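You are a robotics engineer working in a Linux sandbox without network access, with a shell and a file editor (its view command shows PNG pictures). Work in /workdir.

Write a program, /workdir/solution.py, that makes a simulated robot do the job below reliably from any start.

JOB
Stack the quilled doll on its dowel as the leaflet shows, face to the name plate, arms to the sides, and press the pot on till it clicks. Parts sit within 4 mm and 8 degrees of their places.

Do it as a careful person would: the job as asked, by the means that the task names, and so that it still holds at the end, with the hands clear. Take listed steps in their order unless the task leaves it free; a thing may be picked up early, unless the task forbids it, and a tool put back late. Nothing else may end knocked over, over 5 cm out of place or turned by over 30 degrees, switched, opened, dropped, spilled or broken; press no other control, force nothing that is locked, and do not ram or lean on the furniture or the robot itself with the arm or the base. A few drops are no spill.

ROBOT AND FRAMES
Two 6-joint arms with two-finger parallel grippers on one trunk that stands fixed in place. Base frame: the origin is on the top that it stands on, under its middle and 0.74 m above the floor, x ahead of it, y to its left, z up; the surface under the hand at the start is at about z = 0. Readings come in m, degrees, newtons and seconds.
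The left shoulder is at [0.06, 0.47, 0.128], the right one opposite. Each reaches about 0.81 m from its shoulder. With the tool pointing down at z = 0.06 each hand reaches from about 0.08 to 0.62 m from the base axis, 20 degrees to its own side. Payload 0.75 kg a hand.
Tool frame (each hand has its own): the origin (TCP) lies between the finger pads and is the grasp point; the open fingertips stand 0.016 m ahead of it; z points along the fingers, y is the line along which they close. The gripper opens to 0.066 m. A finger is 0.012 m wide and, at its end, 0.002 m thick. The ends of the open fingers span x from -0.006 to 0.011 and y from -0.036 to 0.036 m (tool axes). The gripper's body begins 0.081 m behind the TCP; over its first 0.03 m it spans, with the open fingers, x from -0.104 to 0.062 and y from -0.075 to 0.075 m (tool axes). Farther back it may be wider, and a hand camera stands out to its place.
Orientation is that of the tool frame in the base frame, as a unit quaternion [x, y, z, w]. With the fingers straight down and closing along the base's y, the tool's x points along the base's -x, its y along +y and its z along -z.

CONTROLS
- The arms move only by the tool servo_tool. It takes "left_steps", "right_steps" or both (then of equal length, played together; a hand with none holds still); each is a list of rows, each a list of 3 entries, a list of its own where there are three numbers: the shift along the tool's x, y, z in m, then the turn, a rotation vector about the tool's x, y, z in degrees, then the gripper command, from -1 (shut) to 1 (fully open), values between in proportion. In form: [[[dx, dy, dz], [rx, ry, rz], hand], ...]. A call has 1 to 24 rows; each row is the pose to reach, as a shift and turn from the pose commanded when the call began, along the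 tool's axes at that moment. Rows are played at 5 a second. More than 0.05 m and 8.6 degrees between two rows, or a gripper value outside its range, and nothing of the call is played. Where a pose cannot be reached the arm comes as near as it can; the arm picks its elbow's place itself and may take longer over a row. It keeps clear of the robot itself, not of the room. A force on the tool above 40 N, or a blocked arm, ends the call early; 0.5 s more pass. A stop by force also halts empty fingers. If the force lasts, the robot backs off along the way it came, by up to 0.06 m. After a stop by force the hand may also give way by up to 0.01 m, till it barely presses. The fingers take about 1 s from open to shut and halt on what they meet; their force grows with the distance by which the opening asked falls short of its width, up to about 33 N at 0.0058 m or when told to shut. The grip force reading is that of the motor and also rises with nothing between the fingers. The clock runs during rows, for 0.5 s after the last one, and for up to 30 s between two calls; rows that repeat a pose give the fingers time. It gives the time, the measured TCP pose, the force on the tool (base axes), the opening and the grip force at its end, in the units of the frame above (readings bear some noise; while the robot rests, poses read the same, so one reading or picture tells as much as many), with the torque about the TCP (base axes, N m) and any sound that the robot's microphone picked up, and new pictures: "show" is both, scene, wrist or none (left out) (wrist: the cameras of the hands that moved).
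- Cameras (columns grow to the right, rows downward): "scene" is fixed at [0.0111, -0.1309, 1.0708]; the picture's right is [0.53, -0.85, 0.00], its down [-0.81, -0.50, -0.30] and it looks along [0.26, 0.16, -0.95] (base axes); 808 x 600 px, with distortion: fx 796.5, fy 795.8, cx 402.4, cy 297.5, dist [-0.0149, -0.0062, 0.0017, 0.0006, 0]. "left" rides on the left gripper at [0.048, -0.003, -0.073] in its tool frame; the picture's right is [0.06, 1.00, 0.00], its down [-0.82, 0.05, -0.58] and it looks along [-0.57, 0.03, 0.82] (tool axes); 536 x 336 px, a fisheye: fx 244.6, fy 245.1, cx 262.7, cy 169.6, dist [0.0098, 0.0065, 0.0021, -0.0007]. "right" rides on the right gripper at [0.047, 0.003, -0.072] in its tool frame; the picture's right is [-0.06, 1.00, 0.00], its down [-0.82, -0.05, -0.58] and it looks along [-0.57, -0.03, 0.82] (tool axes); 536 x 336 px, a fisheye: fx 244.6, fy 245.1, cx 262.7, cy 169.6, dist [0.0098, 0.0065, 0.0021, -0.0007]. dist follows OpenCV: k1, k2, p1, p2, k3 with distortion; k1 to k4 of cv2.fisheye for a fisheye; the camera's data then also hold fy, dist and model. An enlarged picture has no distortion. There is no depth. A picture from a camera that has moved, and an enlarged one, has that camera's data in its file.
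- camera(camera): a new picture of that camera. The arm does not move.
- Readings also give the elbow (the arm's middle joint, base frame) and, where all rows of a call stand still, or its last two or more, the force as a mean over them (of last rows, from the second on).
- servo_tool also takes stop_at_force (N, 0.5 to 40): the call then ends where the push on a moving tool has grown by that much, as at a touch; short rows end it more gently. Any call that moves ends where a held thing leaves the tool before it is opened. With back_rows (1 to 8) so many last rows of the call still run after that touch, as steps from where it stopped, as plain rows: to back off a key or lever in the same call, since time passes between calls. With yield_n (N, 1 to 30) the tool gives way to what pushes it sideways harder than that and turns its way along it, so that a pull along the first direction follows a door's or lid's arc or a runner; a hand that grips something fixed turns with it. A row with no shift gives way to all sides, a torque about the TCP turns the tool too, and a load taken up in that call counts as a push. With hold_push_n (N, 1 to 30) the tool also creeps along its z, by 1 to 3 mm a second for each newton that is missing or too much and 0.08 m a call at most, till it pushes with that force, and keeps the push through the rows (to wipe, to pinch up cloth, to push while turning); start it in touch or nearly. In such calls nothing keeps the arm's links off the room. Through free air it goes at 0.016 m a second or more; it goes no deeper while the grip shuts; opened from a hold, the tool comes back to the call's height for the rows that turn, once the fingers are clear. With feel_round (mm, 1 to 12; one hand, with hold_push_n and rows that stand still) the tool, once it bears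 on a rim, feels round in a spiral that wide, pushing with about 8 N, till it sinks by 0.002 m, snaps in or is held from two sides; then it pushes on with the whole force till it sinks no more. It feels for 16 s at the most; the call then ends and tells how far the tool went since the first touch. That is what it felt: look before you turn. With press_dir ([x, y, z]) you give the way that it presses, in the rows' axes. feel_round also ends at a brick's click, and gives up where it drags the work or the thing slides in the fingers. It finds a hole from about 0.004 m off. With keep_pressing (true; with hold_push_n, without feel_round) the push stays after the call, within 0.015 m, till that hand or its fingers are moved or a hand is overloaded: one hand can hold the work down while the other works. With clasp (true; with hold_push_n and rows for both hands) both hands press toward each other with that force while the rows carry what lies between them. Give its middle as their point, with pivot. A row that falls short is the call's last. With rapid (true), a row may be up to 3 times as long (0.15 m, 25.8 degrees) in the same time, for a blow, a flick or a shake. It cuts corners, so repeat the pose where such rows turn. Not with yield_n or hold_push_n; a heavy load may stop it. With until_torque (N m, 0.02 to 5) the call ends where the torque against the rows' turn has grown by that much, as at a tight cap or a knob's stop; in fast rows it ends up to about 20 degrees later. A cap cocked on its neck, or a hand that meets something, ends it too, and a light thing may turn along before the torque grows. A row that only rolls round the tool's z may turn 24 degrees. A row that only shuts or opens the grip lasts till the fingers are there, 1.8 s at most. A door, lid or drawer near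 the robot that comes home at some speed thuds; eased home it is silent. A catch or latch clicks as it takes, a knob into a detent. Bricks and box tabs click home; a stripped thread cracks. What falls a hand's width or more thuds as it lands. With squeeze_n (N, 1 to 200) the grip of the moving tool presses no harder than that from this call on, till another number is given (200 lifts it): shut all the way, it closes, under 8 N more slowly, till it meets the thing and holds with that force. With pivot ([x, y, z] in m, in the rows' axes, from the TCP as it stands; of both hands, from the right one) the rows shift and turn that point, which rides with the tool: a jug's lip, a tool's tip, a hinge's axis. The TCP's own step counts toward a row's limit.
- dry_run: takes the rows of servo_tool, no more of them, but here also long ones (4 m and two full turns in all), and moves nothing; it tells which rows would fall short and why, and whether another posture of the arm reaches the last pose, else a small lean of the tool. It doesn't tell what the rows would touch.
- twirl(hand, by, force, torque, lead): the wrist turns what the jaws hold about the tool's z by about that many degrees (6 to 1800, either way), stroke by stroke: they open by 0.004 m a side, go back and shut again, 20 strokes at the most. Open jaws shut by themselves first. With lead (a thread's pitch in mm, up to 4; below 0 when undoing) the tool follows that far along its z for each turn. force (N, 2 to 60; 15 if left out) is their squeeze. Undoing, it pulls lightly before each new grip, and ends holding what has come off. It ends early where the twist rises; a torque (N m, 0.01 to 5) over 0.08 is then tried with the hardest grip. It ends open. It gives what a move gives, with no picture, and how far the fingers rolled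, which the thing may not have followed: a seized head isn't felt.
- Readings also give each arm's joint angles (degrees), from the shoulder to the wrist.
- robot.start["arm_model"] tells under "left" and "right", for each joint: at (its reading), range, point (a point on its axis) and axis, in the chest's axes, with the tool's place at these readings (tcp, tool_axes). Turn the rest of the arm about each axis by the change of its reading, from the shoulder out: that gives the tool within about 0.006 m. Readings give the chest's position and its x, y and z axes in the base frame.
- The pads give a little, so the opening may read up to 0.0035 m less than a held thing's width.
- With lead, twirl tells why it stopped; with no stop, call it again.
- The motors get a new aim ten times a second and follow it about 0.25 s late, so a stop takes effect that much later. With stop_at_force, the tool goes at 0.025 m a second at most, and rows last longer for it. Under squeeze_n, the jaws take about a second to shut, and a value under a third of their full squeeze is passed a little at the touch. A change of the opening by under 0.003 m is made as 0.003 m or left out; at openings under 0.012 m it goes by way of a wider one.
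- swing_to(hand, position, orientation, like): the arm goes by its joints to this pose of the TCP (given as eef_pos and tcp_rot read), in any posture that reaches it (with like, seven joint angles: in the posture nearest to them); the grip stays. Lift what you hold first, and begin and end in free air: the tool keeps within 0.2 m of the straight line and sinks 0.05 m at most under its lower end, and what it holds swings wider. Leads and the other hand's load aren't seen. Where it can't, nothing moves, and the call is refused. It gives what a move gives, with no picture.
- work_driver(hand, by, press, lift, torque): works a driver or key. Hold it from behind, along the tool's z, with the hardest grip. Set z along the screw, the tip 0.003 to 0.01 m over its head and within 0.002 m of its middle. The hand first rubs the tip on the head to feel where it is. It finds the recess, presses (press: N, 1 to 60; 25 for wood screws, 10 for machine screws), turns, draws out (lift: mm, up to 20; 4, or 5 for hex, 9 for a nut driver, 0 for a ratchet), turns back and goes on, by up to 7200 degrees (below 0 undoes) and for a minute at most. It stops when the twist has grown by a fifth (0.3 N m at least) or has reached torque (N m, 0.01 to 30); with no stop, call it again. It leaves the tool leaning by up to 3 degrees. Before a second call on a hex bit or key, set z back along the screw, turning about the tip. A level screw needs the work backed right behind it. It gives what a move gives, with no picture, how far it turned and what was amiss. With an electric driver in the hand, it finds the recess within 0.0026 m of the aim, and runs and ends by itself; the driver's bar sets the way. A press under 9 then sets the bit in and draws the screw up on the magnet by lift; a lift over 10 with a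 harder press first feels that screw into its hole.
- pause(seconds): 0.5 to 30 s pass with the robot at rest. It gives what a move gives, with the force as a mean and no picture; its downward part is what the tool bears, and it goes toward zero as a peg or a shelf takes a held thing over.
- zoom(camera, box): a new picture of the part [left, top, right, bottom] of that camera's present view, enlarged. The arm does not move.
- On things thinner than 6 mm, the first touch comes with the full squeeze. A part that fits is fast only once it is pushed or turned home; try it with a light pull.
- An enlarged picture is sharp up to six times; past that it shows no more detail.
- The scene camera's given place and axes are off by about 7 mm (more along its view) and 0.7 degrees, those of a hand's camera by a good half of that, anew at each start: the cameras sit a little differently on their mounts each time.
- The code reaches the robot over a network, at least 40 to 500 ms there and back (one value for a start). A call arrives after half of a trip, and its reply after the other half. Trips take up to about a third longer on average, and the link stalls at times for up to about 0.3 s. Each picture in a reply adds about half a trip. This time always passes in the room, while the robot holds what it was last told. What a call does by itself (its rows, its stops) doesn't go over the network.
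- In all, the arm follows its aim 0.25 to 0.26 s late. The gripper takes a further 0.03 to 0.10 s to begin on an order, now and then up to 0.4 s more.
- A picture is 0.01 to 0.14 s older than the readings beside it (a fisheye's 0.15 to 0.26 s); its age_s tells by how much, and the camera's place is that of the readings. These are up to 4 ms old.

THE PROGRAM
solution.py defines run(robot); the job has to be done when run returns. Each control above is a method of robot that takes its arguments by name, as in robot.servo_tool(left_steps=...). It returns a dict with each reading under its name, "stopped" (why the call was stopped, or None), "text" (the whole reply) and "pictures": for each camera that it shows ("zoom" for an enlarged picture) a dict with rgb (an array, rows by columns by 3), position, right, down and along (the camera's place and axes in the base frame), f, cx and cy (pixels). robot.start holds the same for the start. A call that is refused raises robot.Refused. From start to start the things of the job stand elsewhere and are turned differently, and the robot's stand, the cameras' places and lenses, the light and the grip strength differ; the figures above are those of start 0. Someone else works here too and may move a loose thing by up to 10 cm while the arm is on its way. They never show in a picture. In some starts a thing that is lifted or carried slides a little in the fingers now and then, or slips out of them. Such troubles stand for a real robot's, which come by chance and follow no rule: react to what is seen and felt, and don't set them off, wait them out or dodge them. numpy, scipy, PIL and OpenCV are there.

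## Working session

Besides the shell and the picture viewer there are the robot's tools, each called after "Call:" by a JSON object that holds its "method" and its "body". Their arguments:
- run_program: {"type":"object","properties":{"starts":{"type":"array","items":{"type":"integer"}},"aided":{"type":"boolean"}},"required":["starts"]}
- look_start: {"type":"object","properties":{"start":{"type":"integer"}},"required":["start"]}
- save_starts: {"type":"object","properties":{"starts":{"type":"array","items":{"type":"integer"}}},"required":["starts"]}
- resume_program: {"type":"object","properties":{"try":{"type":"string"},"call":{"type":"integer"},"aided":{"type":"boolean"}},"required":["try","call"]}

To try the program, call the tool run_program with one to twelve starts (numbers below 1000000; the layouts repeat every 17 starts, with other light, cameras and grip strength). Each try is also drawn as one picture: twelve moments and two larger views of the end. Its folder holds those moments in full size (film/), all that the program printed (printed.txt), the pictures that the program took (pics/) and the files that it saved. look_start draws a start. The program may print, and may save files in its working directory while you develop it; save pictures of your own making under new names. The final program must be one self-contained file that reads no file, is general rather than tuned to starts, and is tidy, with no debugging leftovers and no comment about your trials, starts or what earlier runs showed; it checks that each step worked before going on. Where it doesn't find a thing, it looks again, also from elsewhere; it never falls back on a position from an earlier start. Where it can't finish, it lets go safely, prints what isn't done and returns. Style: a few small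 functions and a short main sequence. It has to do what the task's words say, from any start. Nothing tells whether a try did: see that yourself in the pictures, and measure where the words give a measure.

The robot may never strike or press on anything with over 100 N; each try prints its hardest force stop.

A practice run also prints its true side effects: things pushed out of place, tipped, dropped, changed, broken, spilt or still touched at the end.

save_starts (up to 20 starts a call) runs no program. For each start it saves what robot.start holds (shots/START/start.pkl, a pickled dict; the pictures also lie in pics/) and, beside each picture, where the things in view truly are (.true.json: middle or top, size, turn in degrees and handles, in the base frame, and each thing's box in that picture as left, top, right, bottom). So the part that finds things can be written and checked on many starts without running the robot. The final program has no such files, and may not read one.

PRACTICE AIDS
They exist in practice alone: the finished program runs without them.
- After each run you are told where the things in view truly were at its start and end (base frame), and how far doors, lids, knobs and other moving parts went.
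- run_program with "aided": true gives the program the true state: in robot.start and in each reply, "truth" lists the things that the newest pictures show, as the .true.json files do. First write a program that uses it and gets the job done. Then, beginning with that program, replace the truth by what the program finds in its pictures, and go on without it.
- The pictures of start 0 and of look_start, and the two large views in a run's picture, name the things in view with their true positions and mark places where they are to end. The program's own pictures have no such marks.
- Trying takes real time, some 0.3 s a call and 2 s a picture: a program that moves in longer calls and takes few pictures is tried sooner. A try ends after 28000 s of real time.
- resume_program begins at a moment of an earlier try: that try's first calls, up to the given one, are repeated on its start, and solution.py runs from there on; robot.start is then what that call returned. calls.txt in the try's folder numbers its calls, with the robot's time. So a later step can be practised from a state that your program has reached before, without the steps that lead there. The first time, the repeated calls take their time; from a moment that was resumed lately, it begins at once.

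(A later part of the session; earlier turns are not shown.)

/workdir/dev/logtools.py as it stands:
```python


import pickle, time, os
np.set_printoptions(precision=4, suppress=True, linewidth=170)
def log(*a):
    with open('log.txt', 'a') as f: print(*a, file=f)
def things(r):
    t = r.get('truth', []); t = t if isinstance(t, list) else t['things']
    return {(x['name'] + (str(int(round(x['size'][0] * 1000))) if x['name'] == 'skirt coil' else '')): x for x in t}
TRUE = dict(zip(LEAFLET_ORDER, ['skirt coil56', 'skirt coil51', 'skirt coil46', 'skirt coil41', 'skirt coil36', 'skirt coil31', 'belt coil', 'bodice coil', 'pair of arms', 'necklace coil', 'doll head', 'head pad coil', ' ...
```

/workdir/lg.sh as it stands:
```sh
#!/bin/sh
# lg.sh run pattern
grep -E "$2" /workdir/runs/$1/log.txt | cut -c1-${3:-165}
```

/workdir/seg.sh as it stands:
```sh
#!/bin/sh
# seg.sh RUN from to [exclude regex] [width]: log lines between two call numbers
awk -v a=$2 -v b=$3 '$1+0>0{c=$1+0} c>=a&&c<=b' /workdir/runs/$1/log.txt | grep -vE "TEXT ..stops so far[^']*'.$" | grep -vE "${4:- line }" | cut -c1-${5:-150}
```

Call:
{"method": "run_program", "body": {"starts": [136,152,147], "aided": true}}

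```text
start 136: the program ran to its end; ended at 1042 s after 679 calls; force stops 0; side effects: none; picture: runs/032_start136/film.png
truly, at the start (base frame, m): doll stand middle [0.25, -0.075, 0.09], turned -90.0 degrees; skirt coil middle [0.277, 0.177, 0.013], turned 3.0 degrees; skirt coil middle [0.267, 0.021, 0.013], turned -13.0 degrees; skirt coil middle [0.085, 0.126, 0.005], turned -112.0 degrees; skirt coil middle [0.386, 0.066, 0.013], turned 19.0 degrees; skirt coil middle [0.314, -0.161, 0.012], turned 163.0 degrees; skirt coil middle [0.255, 0.253, 0.005], turned -90.0 degrees; belt coil middle [0.22, -0.2, 0.013], turned -90.0 degrees; bodice coil middle [0.399, -0.381, 0.013], turned 18.0 degrees; pair of arms middle [0.444, -0.25, 0.018], turned 101.0 degrees; necklace coil middle [0.394, -0.058, 0.005], turned 96.0 degrees; doll head middle [0.352, -0.418, 0.013], turned 143.0 degrees; head pad coil middle [0.415, -0.133, 0.005], turned 172.0 degrees; water pot middle [0.29, -0.26, 0.024], turned -90.0 degrees; board of doll parts middle [0.29, -0.26, 0.004], turned -90.0 degrees; board of skirt coils middle [0.29, 0.11, 0.004], turned -90.0 degrees
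truly, at the end (base frame, m): doll stand middle [0.249, -0.077, 0.09], turned -90.0 degrees; skirt coil middle [0.249, -0.078, 0.029], turned 14.0 degrees; skirt coil middle [0.249, -0.078, 0.039], turned -126.0 degrees; skirt coil middle [0.249, -0.078, 0.049], turned -62.0 degrees; skirt coil middle [0.249, -0.078, 0.059], turned -1.0 degrees; skirt coil middle [0.249, -0.078, 0.069], turned 171.0 degrees; skirt coil middle [0.249, -0.078, 0.078], turned -58.0 degrees; belt coil middle [0.249, -0.077, 0.088], turned 64.0 degrees; bodice coil middle [0.249, -0.077, 0.103], turned 166.0 degrees; pair of arms middle [0.249, -0.077, 0.131], turned 90.0 degrees; necklace coil middle [0.249, -0.078, 0.128], turned 78.0 degrees; doll head middle [0.253, -0.078, 0.145], turned -92.0 degrees; head pad coil middle [0.249, -0.077, 0.163], turned -179.0 degrees; water pot middle [0.249, -0.077, 0.184], turned 94.0 degrees; board of doll parts middle [0.29, -0.26, 0.004], turned -90.0 degrees; board of skirt coils middle [0.29, 0.11, 0.004], turned -90.0 degrees

start 152: the program ran to its end; ended at 1454 s after 878 calls; force stops 0; side effects: none; picture: runs/032_start152/film.png
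truly, at the start (base frame, m): doll stand middle [0.291, -0.072, 0.09], turned -90.0 degrees; skirt coil middle [0.358, 0.074, 0.013], turned -73.0 degrees; skirt coil middle [0.263, 0.041, 0.013], turned 49.0 degrees; skirt coil middle [0.448, 0.015, 0.011], turned -125.0 degrees; skirt coil middle [0.429, -0.114, 0.005], turned 174.0 degrees; skirt coil middle [0.36, 0.232, 0.005], turned -64.0 degrees; skirt coil middle [0.208, 0.16, 0.005], turned 62.0 degrees; belt coil middle [0.286, -0.226, 0.013], turned -88.0 degrees; bodice coil middle [0.321, -0.334, 0.018], turned 35.0 degrees; pair of arms middle [0.474, -0.277, 0.022], turned -103.0 degrees; necklace coil middle [0.421, -0.277, 0.013], turned -178.0 degrees; doll head middle [0.414, -0.369, 0.021], turned 80.0 degrees; head pad coil middle [0.238, -0.439, 0.005], turned 104.0 degrees; water pot middle [0.358, -0.284, 0.024], turned -88.0 degrees; board of skirt coils middle [0.349, 0.111, 0.004], turned -86.0 degrees; doll leaflet middle [0.598, 0.04, 0.133], turned -90.0 degrees
truly, at the end (base frame, m): doll stand middle [0.293, -0.076, 0.09], turned -90.0 degrees; skirt coil middle [0.293, -0.076, 0.029], turned -104.0 degrees; skirt coil middle [0.292, -0.077, 0.039], turned 27.0 degrees; skirt coil middle [0.292, -0.077, 0.049], turned -163.0 degrees; skirt coil middle [0.292, -0.077, 0.059], turned 64.0 degrees; skirt coil middle [0.292, -0.077, 0.069], turned -53.0 degrees; skirt coil middle [0.292, -0.077, 0.078], turned -66.0 degrees; belt coil middle [0.292, -0.077, 0.088], turned 78.0 degrees; bodice coil middle [0.292, -0.077, 0.103], turned 50.0 degrees; pair of arms middle [0.292, -0.077, 0.131], turned -89.0 degrees; necklace coil middle [0.292, -0.076, 0.128], turned 147.0 degrees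; doll head middle [0.296, -0.077, 0.145], turned -91.0 degrees; head pad coil middle [0.292, -0.077, 0.163], turned -83.0 degrees; water pot middle [0.293, -0.076, 0.184], turned 132.0 degrees; board of doll parts middle [0.357, -0.284, 0.004], turned -88.0 degrees; board of skirt coils middle [0.349, 0.111, 0.004], turned -86.0 degrees
Setback: the pair of arms needs another grip.
Setback: the pair of arms cannot be found.

start 147: the program ran to its end; ended at 1072 s after 692 calls; force stops 0; side effects: none; picture: runs/032_start147/film.png
truly, at the start (base frame, m): doll stand middle [0.277, -0.025, 0.09], turned -89.0 degrees; skirt coil middle [0.392, 0.006, 0.005], turned 168.0 degrees; skirt coil middle [0.311, 0.102, 0.013], turned -114.0 degrees; skirt coil middle [0.336, 0.304, 0.005], turned -61.0 degrees; skirt coil middle [0.155, 0.137, 0.005], turned -133.0 degrees; skirt coil middle [0.185, 0.255, 0.005], turned 42.0 degrees; skirt coil middle [0.425, 0.174, 0.013], turned -58.0 degrees; belt coil middle [0.294, -0.138, 0.013], turned -159.0 degrees; bodice coil middle [0.47, -0.28, 0.013], turned 100.0 degrees; pair of arms middle [0.539, -0.217, 0.018], turned -113.0 degrees; necklace coil middle [0.416, -0.205, 0.013], turned 142.0 degrees; doll head middle [0.319, -0.346, 0.013], turned -175.0 degrees; head pad coil middle [0.418, -0.124, 0.013], turned -62.0 degrees; water pot middle [0.34, -0.21, 0.024], turned -90.0 degrees; board of skirt coils middle [0.34, 0.16, 0.004], turned -90.0 degrees; board of doll parts middle [0.34, -0.21, 0.004], turned -90.0 degrees
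truly, at the end (base frame, m): doll stand middle [0.277, -0.026, 0.09], turned -89.0 degrees; skirt coil middle [0.277, -0.026, 0.029], turned 65.0 degrees; skirt coil middle [0.276, -0.026, 0.039], turned 122.0 degrees; skirt coil middle [0.276, -0.026, 0.049], turned -58.0 degrees; skirt coil middle [0.277, -0.026, 0.059], turned 104.0 degrees; skirt coil middle [0.277, -0.026, 0.069], turned -134.0 degrees; skirt coil middle [0.277, -0.026, 0.078], turned 154.0 degrees; belt coil middle [0.277, -0.026, 0.088], turned 89.0 degrees; bodice coil middle [0.277, -0.026, 0.103], turned -120.0 degrees; pair of arms middle [0.277, -0.026, 0.131], turned -90.0 degrees; necklace coil middle [0.277, -0.026, 0.128], turned 119.0 degrees; doll head middle [0.28, -0.026, 0.145], turned -88.0 degrees; head pad coil middle [0.277, -0.027, 0.163], turned -160.0 degrees; water pot middle [0.277, -0.026, 0.184], turned 154.0 degrees; board of doll parts middle [0.341, -0.209, 0.004], turned -90.0 degrees; board of skirt coils middle [0.34, 0.16, 0.004], turned -90.0 degrees
```

```bash
cd /workdir; for r in 136 147; do ./lg.sh 032_start$r '!!' 120; ./lg.sh 032_start$r 'is_seated' 120 | sed -n '8,9p'; done; echo; a=$(./lg.sh 032_start152 'STATE 8' | cut -d' ' -f1); b=$(./lg.sh 032_start152 'STATE 9' | cut -d' ' -f1); ./seg.sh 032_start152 $a $b ' line |  hold |TURNED' 135 | head -70
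```

```text
107 !! locate the pair of arms is not in view [0.79]
109 !! locate the pair of arms is not in view [0.78]
282 !! locate the teal skirt coil is not in view [0.6]
!! NOT SEATED teal skirt coil ([0.2, -1.1, 6.5], 0.2) t=599
491   is_seated (249.3 -77.6 110.8) t0.3 y-179.2 share 0.64 fit [1.54] [249 -77 104] t0 y76
494   is_seated (250.1 -76.8 109.3) t1.3 y-179.2 share 0.65 fit [1.54] [249 -77 104] t0 y76
104 !! locate the pair of arms is not in view [0.44]
106 !! locate the pair of arms is not in view [0.54]
187 !! locate the red skirt coil is not in view [0.7]
!! NOT SEATED red skirt coil ([-0.2, 0.3, 27.0], 0.2) t=382
489 !! sight_stand the stand is not where it was [0.43, '(274.0 -26.5 0.3) t0.4 y-178.3']
490 !! sight_stand the stand is not where it was [0.41, '(273.9 -26.5 0.1) t0.4 y-178.4']
608 !! sight_stand the stand is not where it was [0.49, '(273.7 -27.7 2.5) t0.1 y-178.1']
616 !! sight_stand the stand is not where it was [0.49, '(273.3 -28.7 3.3) t0.2 y-178.0']
617 !! sight_stand the stand is not where it was [0.47, '(273.7 -27.6 2.3) t0.1 y-178.4']
471   is_seated (274.5 -27.0 109.9) t0.4 y-178.5 share 0.70 fit [1.59] [277 -26 104] t0 y150
474   is_seated (274.4 -27.0 109.9) t0.4 y-178.5 share 0.71 fit [1.6] [277 -26 104] t0 y150

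535   is_seated (296.7 -76.6 109.1) t0.7 y-179.9 share 0.71 fit [1.6] [293 -76 104] t0 y-39
  SEATED bodice ([0.6, 0.6, -1.3], 0.7) t=1089
535 STATE 8
535 PLAN pair of arms pick 1.56 right tilt -7 heading -130 [ 20.  40.  71.  11.  87. -11.]
536 ## MOVED doll leaflet [0.598, 0.04, 0.133] [0.601, 0.04, 0.133] 0
539   approach (470.3 -278.4 12.6) t30.1 y-12.8 share 0.58 fit [1.47] [ 474 -277   22] t29 y167
547   measure_hold (470.2 -278.2 46.5) t145.3 y-12.3 share 0.63 fit [1.48] [ 474 -277   56] t31 y168
547 !! thread_on the pair of arms needs another grip 
550   measure_hold (470.9 -278.2 87.4) t146.3 y-12.7 share 0.62 fit [1.46] [ 475 -277   97] t31 y167
558 ## MOVED pair of arms [0.159, -0.21, 0.048] [0.187, -0.217, 0.018] 0
564   stand (295.7 -78.2 1.8) t0.0 y-180.0 tilt 0.4 share 0.79 [293 -76  90] t0 y-180
565 !! locate the pair of arms is not in view [1.11]
!! NOT SEATED pair of arms ([-125.3, -139.0, -76.2], 112.2) t=1198
568 !! locate the pair of arms is not in view [1.55]
570   examine (189.0 -216.8 6.2) t0.6 y-82.0 share 0.67 fit [1.53] [ 187 -217   18] t0 y-82
570 PLAN pair of arms pick 0.82 right tilt 35 heading -80 [ 50.  21. 113.  19.  78.  30.]
573   approach (189.1 -217.1 5.5) t0.3 y-82.0 share 0.73 fit [1.62] [ 187 -217   18] t0 y-82
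581   measure_hold (189.9 -216.6 42.9) t1.9 y-81.5 share 0.74 fit [1.63] [ 188 -216   55] t2 y-82
586   stand (296.0 -77.9 1.8) t0.0 y179.9 tilt 0.3 share 0.77 [293 -76  90] t0 y-180
587   measure_hold (326.1 -144.1 207.0) t0.7 y179.6 share 0.74 fit [1.64] [ 323 -143  219] t1 y179
590   measure_hold (295.7 -77.7 197.5) t0.4 y-179.8 share 0.73 fit [1.63] [293 -77 210] t0 y-180
597   measure_hold (295.3 -77.4 175.4) t0.7 y179.9 share 0.71 fit [1.61] [293 -77 188] t1 y-180
601 ## MOVED pair of arms [0.293, -0.077, 0.137] [0.293, -0.076, 0.131] 0
605   is_seated (294.7 -77.5 119.6) t1.0 y174.7 share 0.69 fit [1.45] [292 -76 131] t0 y175
!! NOT SEATED pair of arms ([-1.4, 0.4, -0.8], 5.2) t=1333
611   stand (295.2 -76.4 0.7) t0.0 y179.9 tilt 0.2 share 0.72 [293 -76  90] t0 y-180
612   is_seated (295.3 -77.1 118.4) t0.9 y174.3 share 0.59 fit [1.3] [292 -76 131] t0 y175
!! NOT SEATED pair of arms ([0.1, -0.7, -0.8], 5.5) t=1359
617 !! locate the pair of arms is not in view [1.19]
619 !! locate the pair of arms is not in view [1.27]
620 !! locate the pair of arms is not in view [0.86]
624 !! locate the pair of arms is not in view [1.2]
626 !! locate the pair of arms is not in view [1.23]
627 !! locate the pair of arms is not in view [1.16]
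628 !! locate the pair of arms is not in view [0.87]
628 !! examine the pair of arms cannot be found 
679 map leaflet (503.0 40.2 0.0) t0.0 y2.0 stand (296.5 -75.0 0.0) t0.0 y177.0 {'blue': [], 'gold': [[425, -277], [367, 16], [439, 20]]
682   examine (360.8 -285.0 21.0) t0.1 y-0.0 share 0.81 fit [1.71] [ 358 -284   24] t0 y-178
686   examine (241.2 -440.0 5.9) t0.4 y0.0 share 0.76 fit [1.65] [ 238 -439    5] t0 y14
689   examine (421.0 -370.5 22.6) t0.1 y-9.0 share 0.64 fit [1.51] [ 414 -369   21] t0 y-10
693   examine (421.2 -371.2 23.8) t1.4 y-10.0 share 0.67 fit [1.56] [ 414 -369   21] t0 y-10
697   examine (423.4 -277.1 13.5) t0.2 y0.0 share 0.80 fit [1.7] [ 421 -277   13] t0 y92
697 !! examine the pair of arms cannot be found 
700   stand (294.7 -76.5 0.8) t0.0 y-179.8 tilt 0.4 share 0.74 [293 -76  90] t0 y-180
701 !! examine the pair of arms cannot be found 
706   stand (295.7 -76.0 1.3) t0.0 y-179.9 tilt 0.3 share 0.71 [293 -76  90] t0 y-180
707   is_seated (295.3 -76.2 120.5) t0.9 y174.7 share 0.56 fit [1.22] [292 -76 131] t0 y175
!! NOT SEATED pair of arms ([-0.4, -0.2, 0.7], 5.4) t=1717
711   examine (294.8 -76.6 118.8) t1.2 y174.8 share 0.63 fit [1.32] [292 -76 131] t0 y175
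711 PLAN pair of arms pick 0.23 right tilt 28 heading -80 [ 50.   8. 104.  26.  51. 129.]
714   approach (295.1 -77.5 119.7) t0.1 y174.8 share 0.65 fit [1.52] [292 -76 131] t0 y175
721 ## MOVED pair of arms [0.292, -0.077, 0.135] [0.293, -0.076, 0.131] 0
725   is_seated (295.8 -76.8 119.6) t0.3 y-179.0 share 0.69 fit [1.54] [293 -76 131] t0 y-179
  SEATED pair of arms ([0.7, 0.7, -0.2], 0.9) t=1827
725 STATE 9
725 PLAN necklace pick 0.82 right tilt 35 heading 110 [ 11.  24. 105.  40.  64.  66.]
```

```bash
cd /workdir && ls && wc -l src/*.py && cat build.sh && ls runs | tail -5
```

```text
build.sh
dev
lg.sh
mont.py
pics
resume.sh
runs
seg.sh
shots
solution.py
src
start0
v
  116 src/a_geom.py
  196 src/b_models.py
  295 src/c_vision.py
  205 src/d_arm.py
   73 src/e_calib.py
  171 src/f_scene.py
  171 src/g_plan.py
  370 src/h_task.py
 1597 total
#!/bin/sh
# build.sh [dev]
cd /workdir; if [ "$1" = dev ]; then cat src/*.py dev/logtools.py dev/debug.py > solution.py; else cat src/*.py > solution.py; fi
python -c "exec(open('/workdir/solution.py').read())"
031_start151
031_start152
032_start136
032_start147
032_start152
```

```bash
cd /workdir && cat src/h_task.py
```

```text
# ---------------------------------------------------------------- finding things

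SURVEY = [  # for the left hand: its place, its heading as seen from the shoulder, its tilt
    ((0.28, 0.30, 0.24), 30, 12), ((0.20, 0.30, 0.26), 110, 30), ((0.35, 0.32, 0.26), 150, 40),
    ((0.31, 0.19, 0.255), 118, 25), ((0.26, 0.04, 0.25), 150, 30), ((0.18, 0.14, 0.23), 100, 40),
    ((0.20, 0.20, 0.24), -40, 15), ((0.24, 0.24, 0.24), -110, 30)]


def tour(arm):
    """Take the arm over its side of the table and home again, giving a wide view at each stop."""
    for place, heading, tilt in SURVEY:
        place = np.multiply(place, [1, arm.sign, 1])
        x, y, _ = arm.shoulder - place
        arm.swing(arm.joints_for(shift(place) @ hand_turn(np.degrees(np.arctan2(y, x)) + arm.sign * heading, tilt)))
        yield arm.photograph()
    arm.swing(arm.joints_for(arm.home))


def first_survey(scene):
    """Calibrate the arms and their cameras and map the table."""
    wide, cork, fingers = ({arm: [] for arm in scene.arms} for _ in range(3))
    for arm in scene.arms:
        arm.line(arm.home)
    for arm in scene.arms:
        for view in tour(arm):
            wide[arm].append(view.picture)
            table = np.array([arm.view_of(picture).colours_at(NEAR_TABLE) for picture in wide[arm]])
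            arm.gain *= TABLE_RGB / table_colour(table)
            fingers[arm].append(arm.photograph(2.3, (263, 135)))
            inward = cv2.distanceTransform(np.pad(cork_mask(arm.view_of(view.picture)), 1), cv2.DIST_L2, 3)
            if inward.max() > 10:
                middle = view.on_level(np.array(cv2.minMaxLoc(inward)[3]), BOARD_TOP)
                cork[arm].append(arm.look_at(middle, 0.26).picture)
    calibrate({arm: list(map(arm.view_of, wide[arm] + cork[arm])) for arm in scene.arms}, fingers)
    take_stock(scene, [arm.view_of(picture) for arm in scene.arms for picture in wide[arm]])


def go_home(scene):
    bring(scene, scene.arms[0], scene.arms[0].home)


def look_around(scene):
    """Wide views of the table from the hands that are free."""
    go_home(scene)
    return [view for arm in scene.arms if not arm.part for view in tour(arm)]


def take_stock(scene, views):
    scene.map(views)
    for part in reversed(scene.loose):
        with suppress(Setback):
            examine(scene, part)
    find_name_plate(scene)


def fit_stand(scene, view):
    last = raised(scene.stand, -origin(scene.stand)[2])
    shape = StandOutline(scene.stacked, origin(inverse(last) @ view.pose))
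    steps = np.arange(-12, 13, 6) * MM
    rough = [fit_edges(view, shape, start, (18, 12, 8, 6), firmness=(1, 1, 3000, 1e6, 1e6, 1))[0]
             for start in shift(grid(steps, steps, [0])) @ last]
    return max((fit_edges(view, shape, pose, (5, 4, 3, 3), last, (1, 1, 500, 300, 300, 1)) for pose in rough),
               key=lambda entry: entry[1].mean())


def sight_stand(scene, view):
    """Measure the stand's pose anew, making most sure of the dowel's tip."""
    pose, fits = fit_stand(scene, view)
    if fits.mean() < (0.5 if scene.stacked else 0.6) or abs(origin(pose)[2]) > 8 * MM:
        raise Setback("the stand is not where it was")
    scene.stand = shift(transform(pose, DOWEL_TOP * UP)[0] - DOWEL_TOP * UP) @ turn("z", yaw_of(pose))


def find_stand(scene, arm):
    """Measure the stand's pose from where the arm is, or else search for it; gives the arm that saw it."""
    for look in range(8):
        with suppress(Setback):
            sight_stand(scene, arm.without_load(arm.look_at(origin(scene.stand) + 0.06 * UP, 0.24)))
            return arm
        if look == 3:
            scene.map_stand(scene.plan_without_leaflet(look_around(scene)))
        arm = go_and_face(scene, origin(scene.stand), next(scene.sides))
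        scene.map_stand(scene.plan_without_leaflet([arm.photograph()]), within=0.13)
    raise Setback("the stand cannot be found")


def find_name_plate(scene):
    """Look at the stand's sides in turn and take the one with the plate as its front; gives the arm that saw it."""
    plate = grid([BASE_HALF + MM], np.linspace(-0.02, 0.02, 30), np.linspace(0.011, 0.019, 6))
    for _ in range(10):
        expected = scene.stand
        arm = go_and_face(scene, transform(expected, plate).mean(0), unit(expected[:3, 0] + 0.7 * UP))
        arm = find_stand(scene, arm)
        points = transform(scene.stand, plate)
        view = arm.look_at(points.mean(0), 0.15)
        strips = points + np.linspace(-4 * MM, 4 * MM, 17)[:, None, None] * scene.stand[:3, 0]
        if colour_map(np.nan_to_num(view.colours_at(strips)), "brass").mean(1).max() > 0.4:
            return arm
        if apart(expected, scene.stand) < 0.02:
            scene.stand = scene.stand @ turn("z", 90)
    raise Setback("the name plate cannot be found")


def identify(scene, arm, part, spot):
    """Make sure that the part is at this spot, and see how it lies; some show that only from their front."""
    view = arm.look_at(origin(spot), 2 * part.extent + 0.05)
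    pose = locate(view, part, spot)
    if part.colour == "blue" and BODICE in scene.loose and blue_part_at(view, pose) is not part:
        raise Setback(f"this is not the {part.name}")
    scene.note(part, pose)
    if part in (BODICE, HEAD):
        front = pose[:3, 0] if part is HEAD else 1.5 * turned_toward(pose, arm.shoulder)[:3, 0]
        arm = go_and_face(scene, origin(pose), unit(front + 1.2 * UP), part)
        with suppress(Setback):
            scene.note(part, locate(arm.look_at(origin(pose), 0.09), part, pose))


def spots_around(scene, arm, part, guess):
    yield guess
    yield from scene.spots(scene.plan_without_leaflet([arm.photograph()]), part)


def examine(scene, part):
    """Look closely at and around the places where the part may be, from two sides if need be."""
    for guess in scene.loose[part] * 2:
        arm = go_and_face(scene, origin(guess), next(scene.sides), part)
        for spot in spots_around(scene, arm, part, guess):
            with suppress(Setback):
                return identify(scene, arm, part, spot)
    raise Setback(f"the {part.name} cannot be found")


def find_part(scene, part):
    """Look for a part where it was last seen, and then all over the table."""
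    try:
        examine(scene, part)
    except Setback:
        take_stock(scene, look_around(scene))
        examine(scene, part)


# ---------------------------------------------------------------- handling parts

SQUEEZE, FULL_SQUEEZE, FIRM_PUSH = 16, 200, 32  # newtons


def measure_hold(arm):
    """See how the part sits in the fingers."""
    arm.check_grip()
    view = arm.look_at(origin(arm.load), 2 * arm.part.extent + 0.025)
    hand = view.pose @ inverse(arm.mount)
    arm.hold = inverse(hand) @ locate(view, arm.part, hand @ arm.hold, enough=0.9)


def approach(scene, part):
    """Bring a hand over the part: gives the arm, the part's pose as seen from there, and the grip."""
    for within in (8, 11, 14):
        planned = scene.loose[part][0]
        arm, grip = plan_grip(scene, part, planned)
        bring(scene, arm, raised(planned @ grip, scene.clearance(planned)))
        if not arm.faces(planned):
            arm.set_opening(wide_enough(part))
            arm.glide(raised(planned @ grip, 0.04))
        view = arm.look_at(origin(planned), 2 * part.extent + 0.036)
        arm.opening = OPEN
        seen = scene.note(part, locate(view, part, planned, enough=1.1))
        if apart(planned, scene.loose[part][0]) < 5 * MM and difference(part, planned, seen) < within:
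            return arm, seen, moved_to(planned, origin(seen)) @ grip
    raise Setback(f"the {part.name} does not lie still")


def take_hold(scene, part):
    """Grip a part; one that is on the dowel already also tells where the dowel is."""
    arm, pose, hand = approach(scene, part)
    if scene.is_threaded(part, pose, 9 * MM):
        scene.stand = shift((origin(pose) - origin(scene.stand)) * [1, 1, 0]) @ scene.stand
    arm.set_opening(wide_enough(part))
    try:
        arm.settle(raised(hand, part.above + 7 * MM), (1.5 * MM, 1.5 * MM, 3 * MM))
        arm.settle(hand, (1.5 * MM, 1.5 * MM, MM))
        arm.part, arm.hold = part, inverse(arm.pose) @ pose
        arm.set_opening(0, squeeze_n=SQUEEZE)
        arm.check_grip()
    except Setback:
        scene.failed_grips.append(hand)
        raise
    return arm


def rise(scene, arm):
    stretch = 0.02 if arm.part and scene.at_dowel(arm.pose, 0.03) else 0.06
    arm.glide(raised(arm.pose, scene.clearance(arm.pose)), stretch)


def let_go(scene, arm):
    """Open the fingers a little, draw them back and lift the hand clear."""
    scene.loose[arm.part], arm.part = [arm.load], None
    arm.set_opening(arm.width + 9 * MM)
    arm.line(arm.pose @ shift(-0.025 * UP), 0.01)
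    rise(scene, arm)
    arm.opening = OPEN


def over_seat(scene, arm, height):
    """The nearest hand pose that holds the part in line with the dowel, this high over its seat."""
    return raised(turned_like(arm.part, scene.seat(arm.part), arm.load), height) @ inverse(arm.hold)


def carry_to_dowel(scene, arm):
    """Take the part to where the dowel shows past it; true if the dowel is seen where it was."""
    part = arm.part
    hands = scene.seat(part) @ turn("z", np.arange(0, 360, part.period or 10)) @ inverse(arm.hold)
    cost = threading_cost(scene, arm, part, hands)[0]
    if cost.min() == np.inf:
        raise Setback(f"the {part.name} needs another grip")
    bring(scene, arm, lookout(scene, arm, raised(hands[cost.argmin()], run_of(part) + 18 * MM)))
    with suppress(Setback):
        sight_stand(scene, arm.without_load(arm.look_at(origin(scene.stand) + 0.12 * UP, 0.16)))
        return True
    find_stand(scene, arm)
    return False


def has_slipped(arm):
    """Measure the hold anew; true if it has changed so much that the way must be planned again."""
    before = arm.hold
    measure_hold(arm)
    return difference(arm.part, before, arm.hold) > 12 or apart(before, arm.hold) > 7 * MM


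def enter_tip(scene, arm):
    """Lower the part onto the tip of the dowel."""
    tip = run_of(arm.part)
    if has_slipped(arm):
        return
    arm.settle(over_seat(scene, arm, tip + 14 * MM), (2 * MM, 2 * MM, 5 * MM))
    if has_slipped(arm):
        return
    arm.line(over_seat(scene, arm, tip + 7 * MM))
    arm.settle(over_seat(scene, arm, tip + 3 * MM), (1.1 * MM, 1.1 * MM, 4 * MM))
    arm.glide(over_seat(scene, arm, tip - 10 * MM), 5 * MM)
    measure_hold(arm)


def guide_down(scene, arm):
    """Take the part down the dowel as far as the hand can follow, turning it to the front."""
    slide = threading_cost(scene, arm, arm.part, over_seat(scene, arm, 0)[None])[1][0]
    least = 1.5 * MM if arm.part.period else 5 * MM  # keeps the fingertips off the part below
    arm.glide(over_seat(scene, arm, np.clip(slide + MM, least, run_of(arm.part) - 12 * MM)))


def press_home(scene, arm):
    """Push the pot straight down till it clicks, then ease off."""
    arm.set_opening(0, squeeze_n=FULL_SQUEEZE)
    arm.creep(-1.5 * MM, until=lambda: scene.pot_is_fast or arm.push > FIRM_PUSH)
    arm.creep(1.5 * MM, until=lambda: arm.push < 4)
    if not scene.pot_is_fast:
        raise Setback("the pot has not clicked")


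def thread_on(scene, arm):
    """Bring the part held onto the dowel, turned about the right way."""
    for _ in range(6):
        if scene.is_threaded(arm.part, arm.load) and difference(arm.part, scene.seat(arm.part), arm.load) < 30:
            return
        rise(scene, arm)
        measure_hold(arm)
        if carry_to_dowel(scene, arm):
            enter_tip(scene, arm)
    raise Setback(f"the {arm.part.name} does not go on the dowel")


def set_down(scene, arm):
    rise(scene, arm)
    with suppress(Setback):
        measure_hold(arm)
    hand = resting_place(scene, arm)
    bring(scene, arm, raised(hand, 0.04))
    arm.glide(hand, 0.01)


def free_hands(scene):
    """After a setback: leave what the hands hold on the dowel or on the table, and lift them clear."""
    for arm in scene.arms:
        if arm.part and arm.is_empty:
            scene.loose[arm.part].append(shift(origin(arm.pose) * [1, 1, 0]))
            arm.part = None
            arm.set_opening(0.02)
        if arm.part:
            if not scene.is_threaded(arm.part, arm.load, 6 * MM):
                set_down(scene, arm)
            let_go(scene, arm)
        elif origin(arm.pose)[2] < CRUISE:
            rise(scene, arm)
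        arm.opening = OPEN


def is_seated(scene, arm, part, within=4):
    """Look at the doll from where the arm is; true if the part is in its place, to within so many degrees."""
    seat = scene.seat(part)
    try:
        pose = locate(arm.look_at(origin(seat), 2 * part.extent + 0.04), part, seat, enough=1.1)
    except Setback:
        return False
    height = (origin(pose) - origin(seat))[2]
    if height > -7 * MM:
        scene.loose[part] = [pose]
    return (scene.at_dowel(pose, 6 * MM) and abs(height) < 7 * MM and (part is not POT or scene.pot_is_fast)
            and difference(part, seat, pose) < (within if part.period else 12))


def is_done(scene, arm, part):
    """Whether the part is seated; those that look alike either way up are also checked from the front."""
    if not is_seated(scene, arm, part):
        return False
    if part in (BODICE, HEAD):
        arm = go_and_face(scene, origin(scene.seat(part)), unit(scene.stand[:3, 0] + UP), part)
        return is_seated(scene, arm, part, within=12)
    return True


def add_part(scene, part):
    """Work on a part till it is seen in its place on the dowel."""
    for attempt in range(9):
        try:
            if attempt:
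                free_hands(scene)
                onlooker = go_and_face(scene, origin(scene.seat(part)), next(scene.sides), part)
                if is_done(scene, find_stand(scene, onlooker), part):
                    return
            if attempt or not scene.loose[part]:
                find_part(scene, part)
            arm = take_hold(scene, part)
            thread_on(scene, arm)
            (press_home if part is POT else guide_down)(scene, arm)
            let_go(scene, arm)
            if is_done(scene, arm, part):
                return
        except TROUBLE as setback:
            print(f"Setback: {setback}.")
    raise Setback(f"the {part.name} could not be put in its place")


def build_doll(scene):
    for part in LEAFLET_ORDER[len(scene.stacked):]:
        add_part(scene, part)
        scene.stacked.append(part)
        del scene.loose[part]


def persist(step, scene):
    """Give a step three tries."""
    for _ in range(2):
        with suppress(*TROUBLE):
            return step(scene)
    step(scene)


def run(robot):
    scene = Scene([Arm(robot, "left"), Arm(robot, "right")])
    try:
        persist(first_survey, scene)
        build_doll(scene)
    except TROUBLE as setback:
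        missing = ", ".join(part.name for part in LEAFLET_ORDER[len(scene.stacked):])
        print(f"Stopping: {setback}. Not in place: {missing}.")
    if scene.leaflet is not None:
        for step in (free_hands, go_home):
            with suppress(*TROUBLE):
                persist(step, scene)
```

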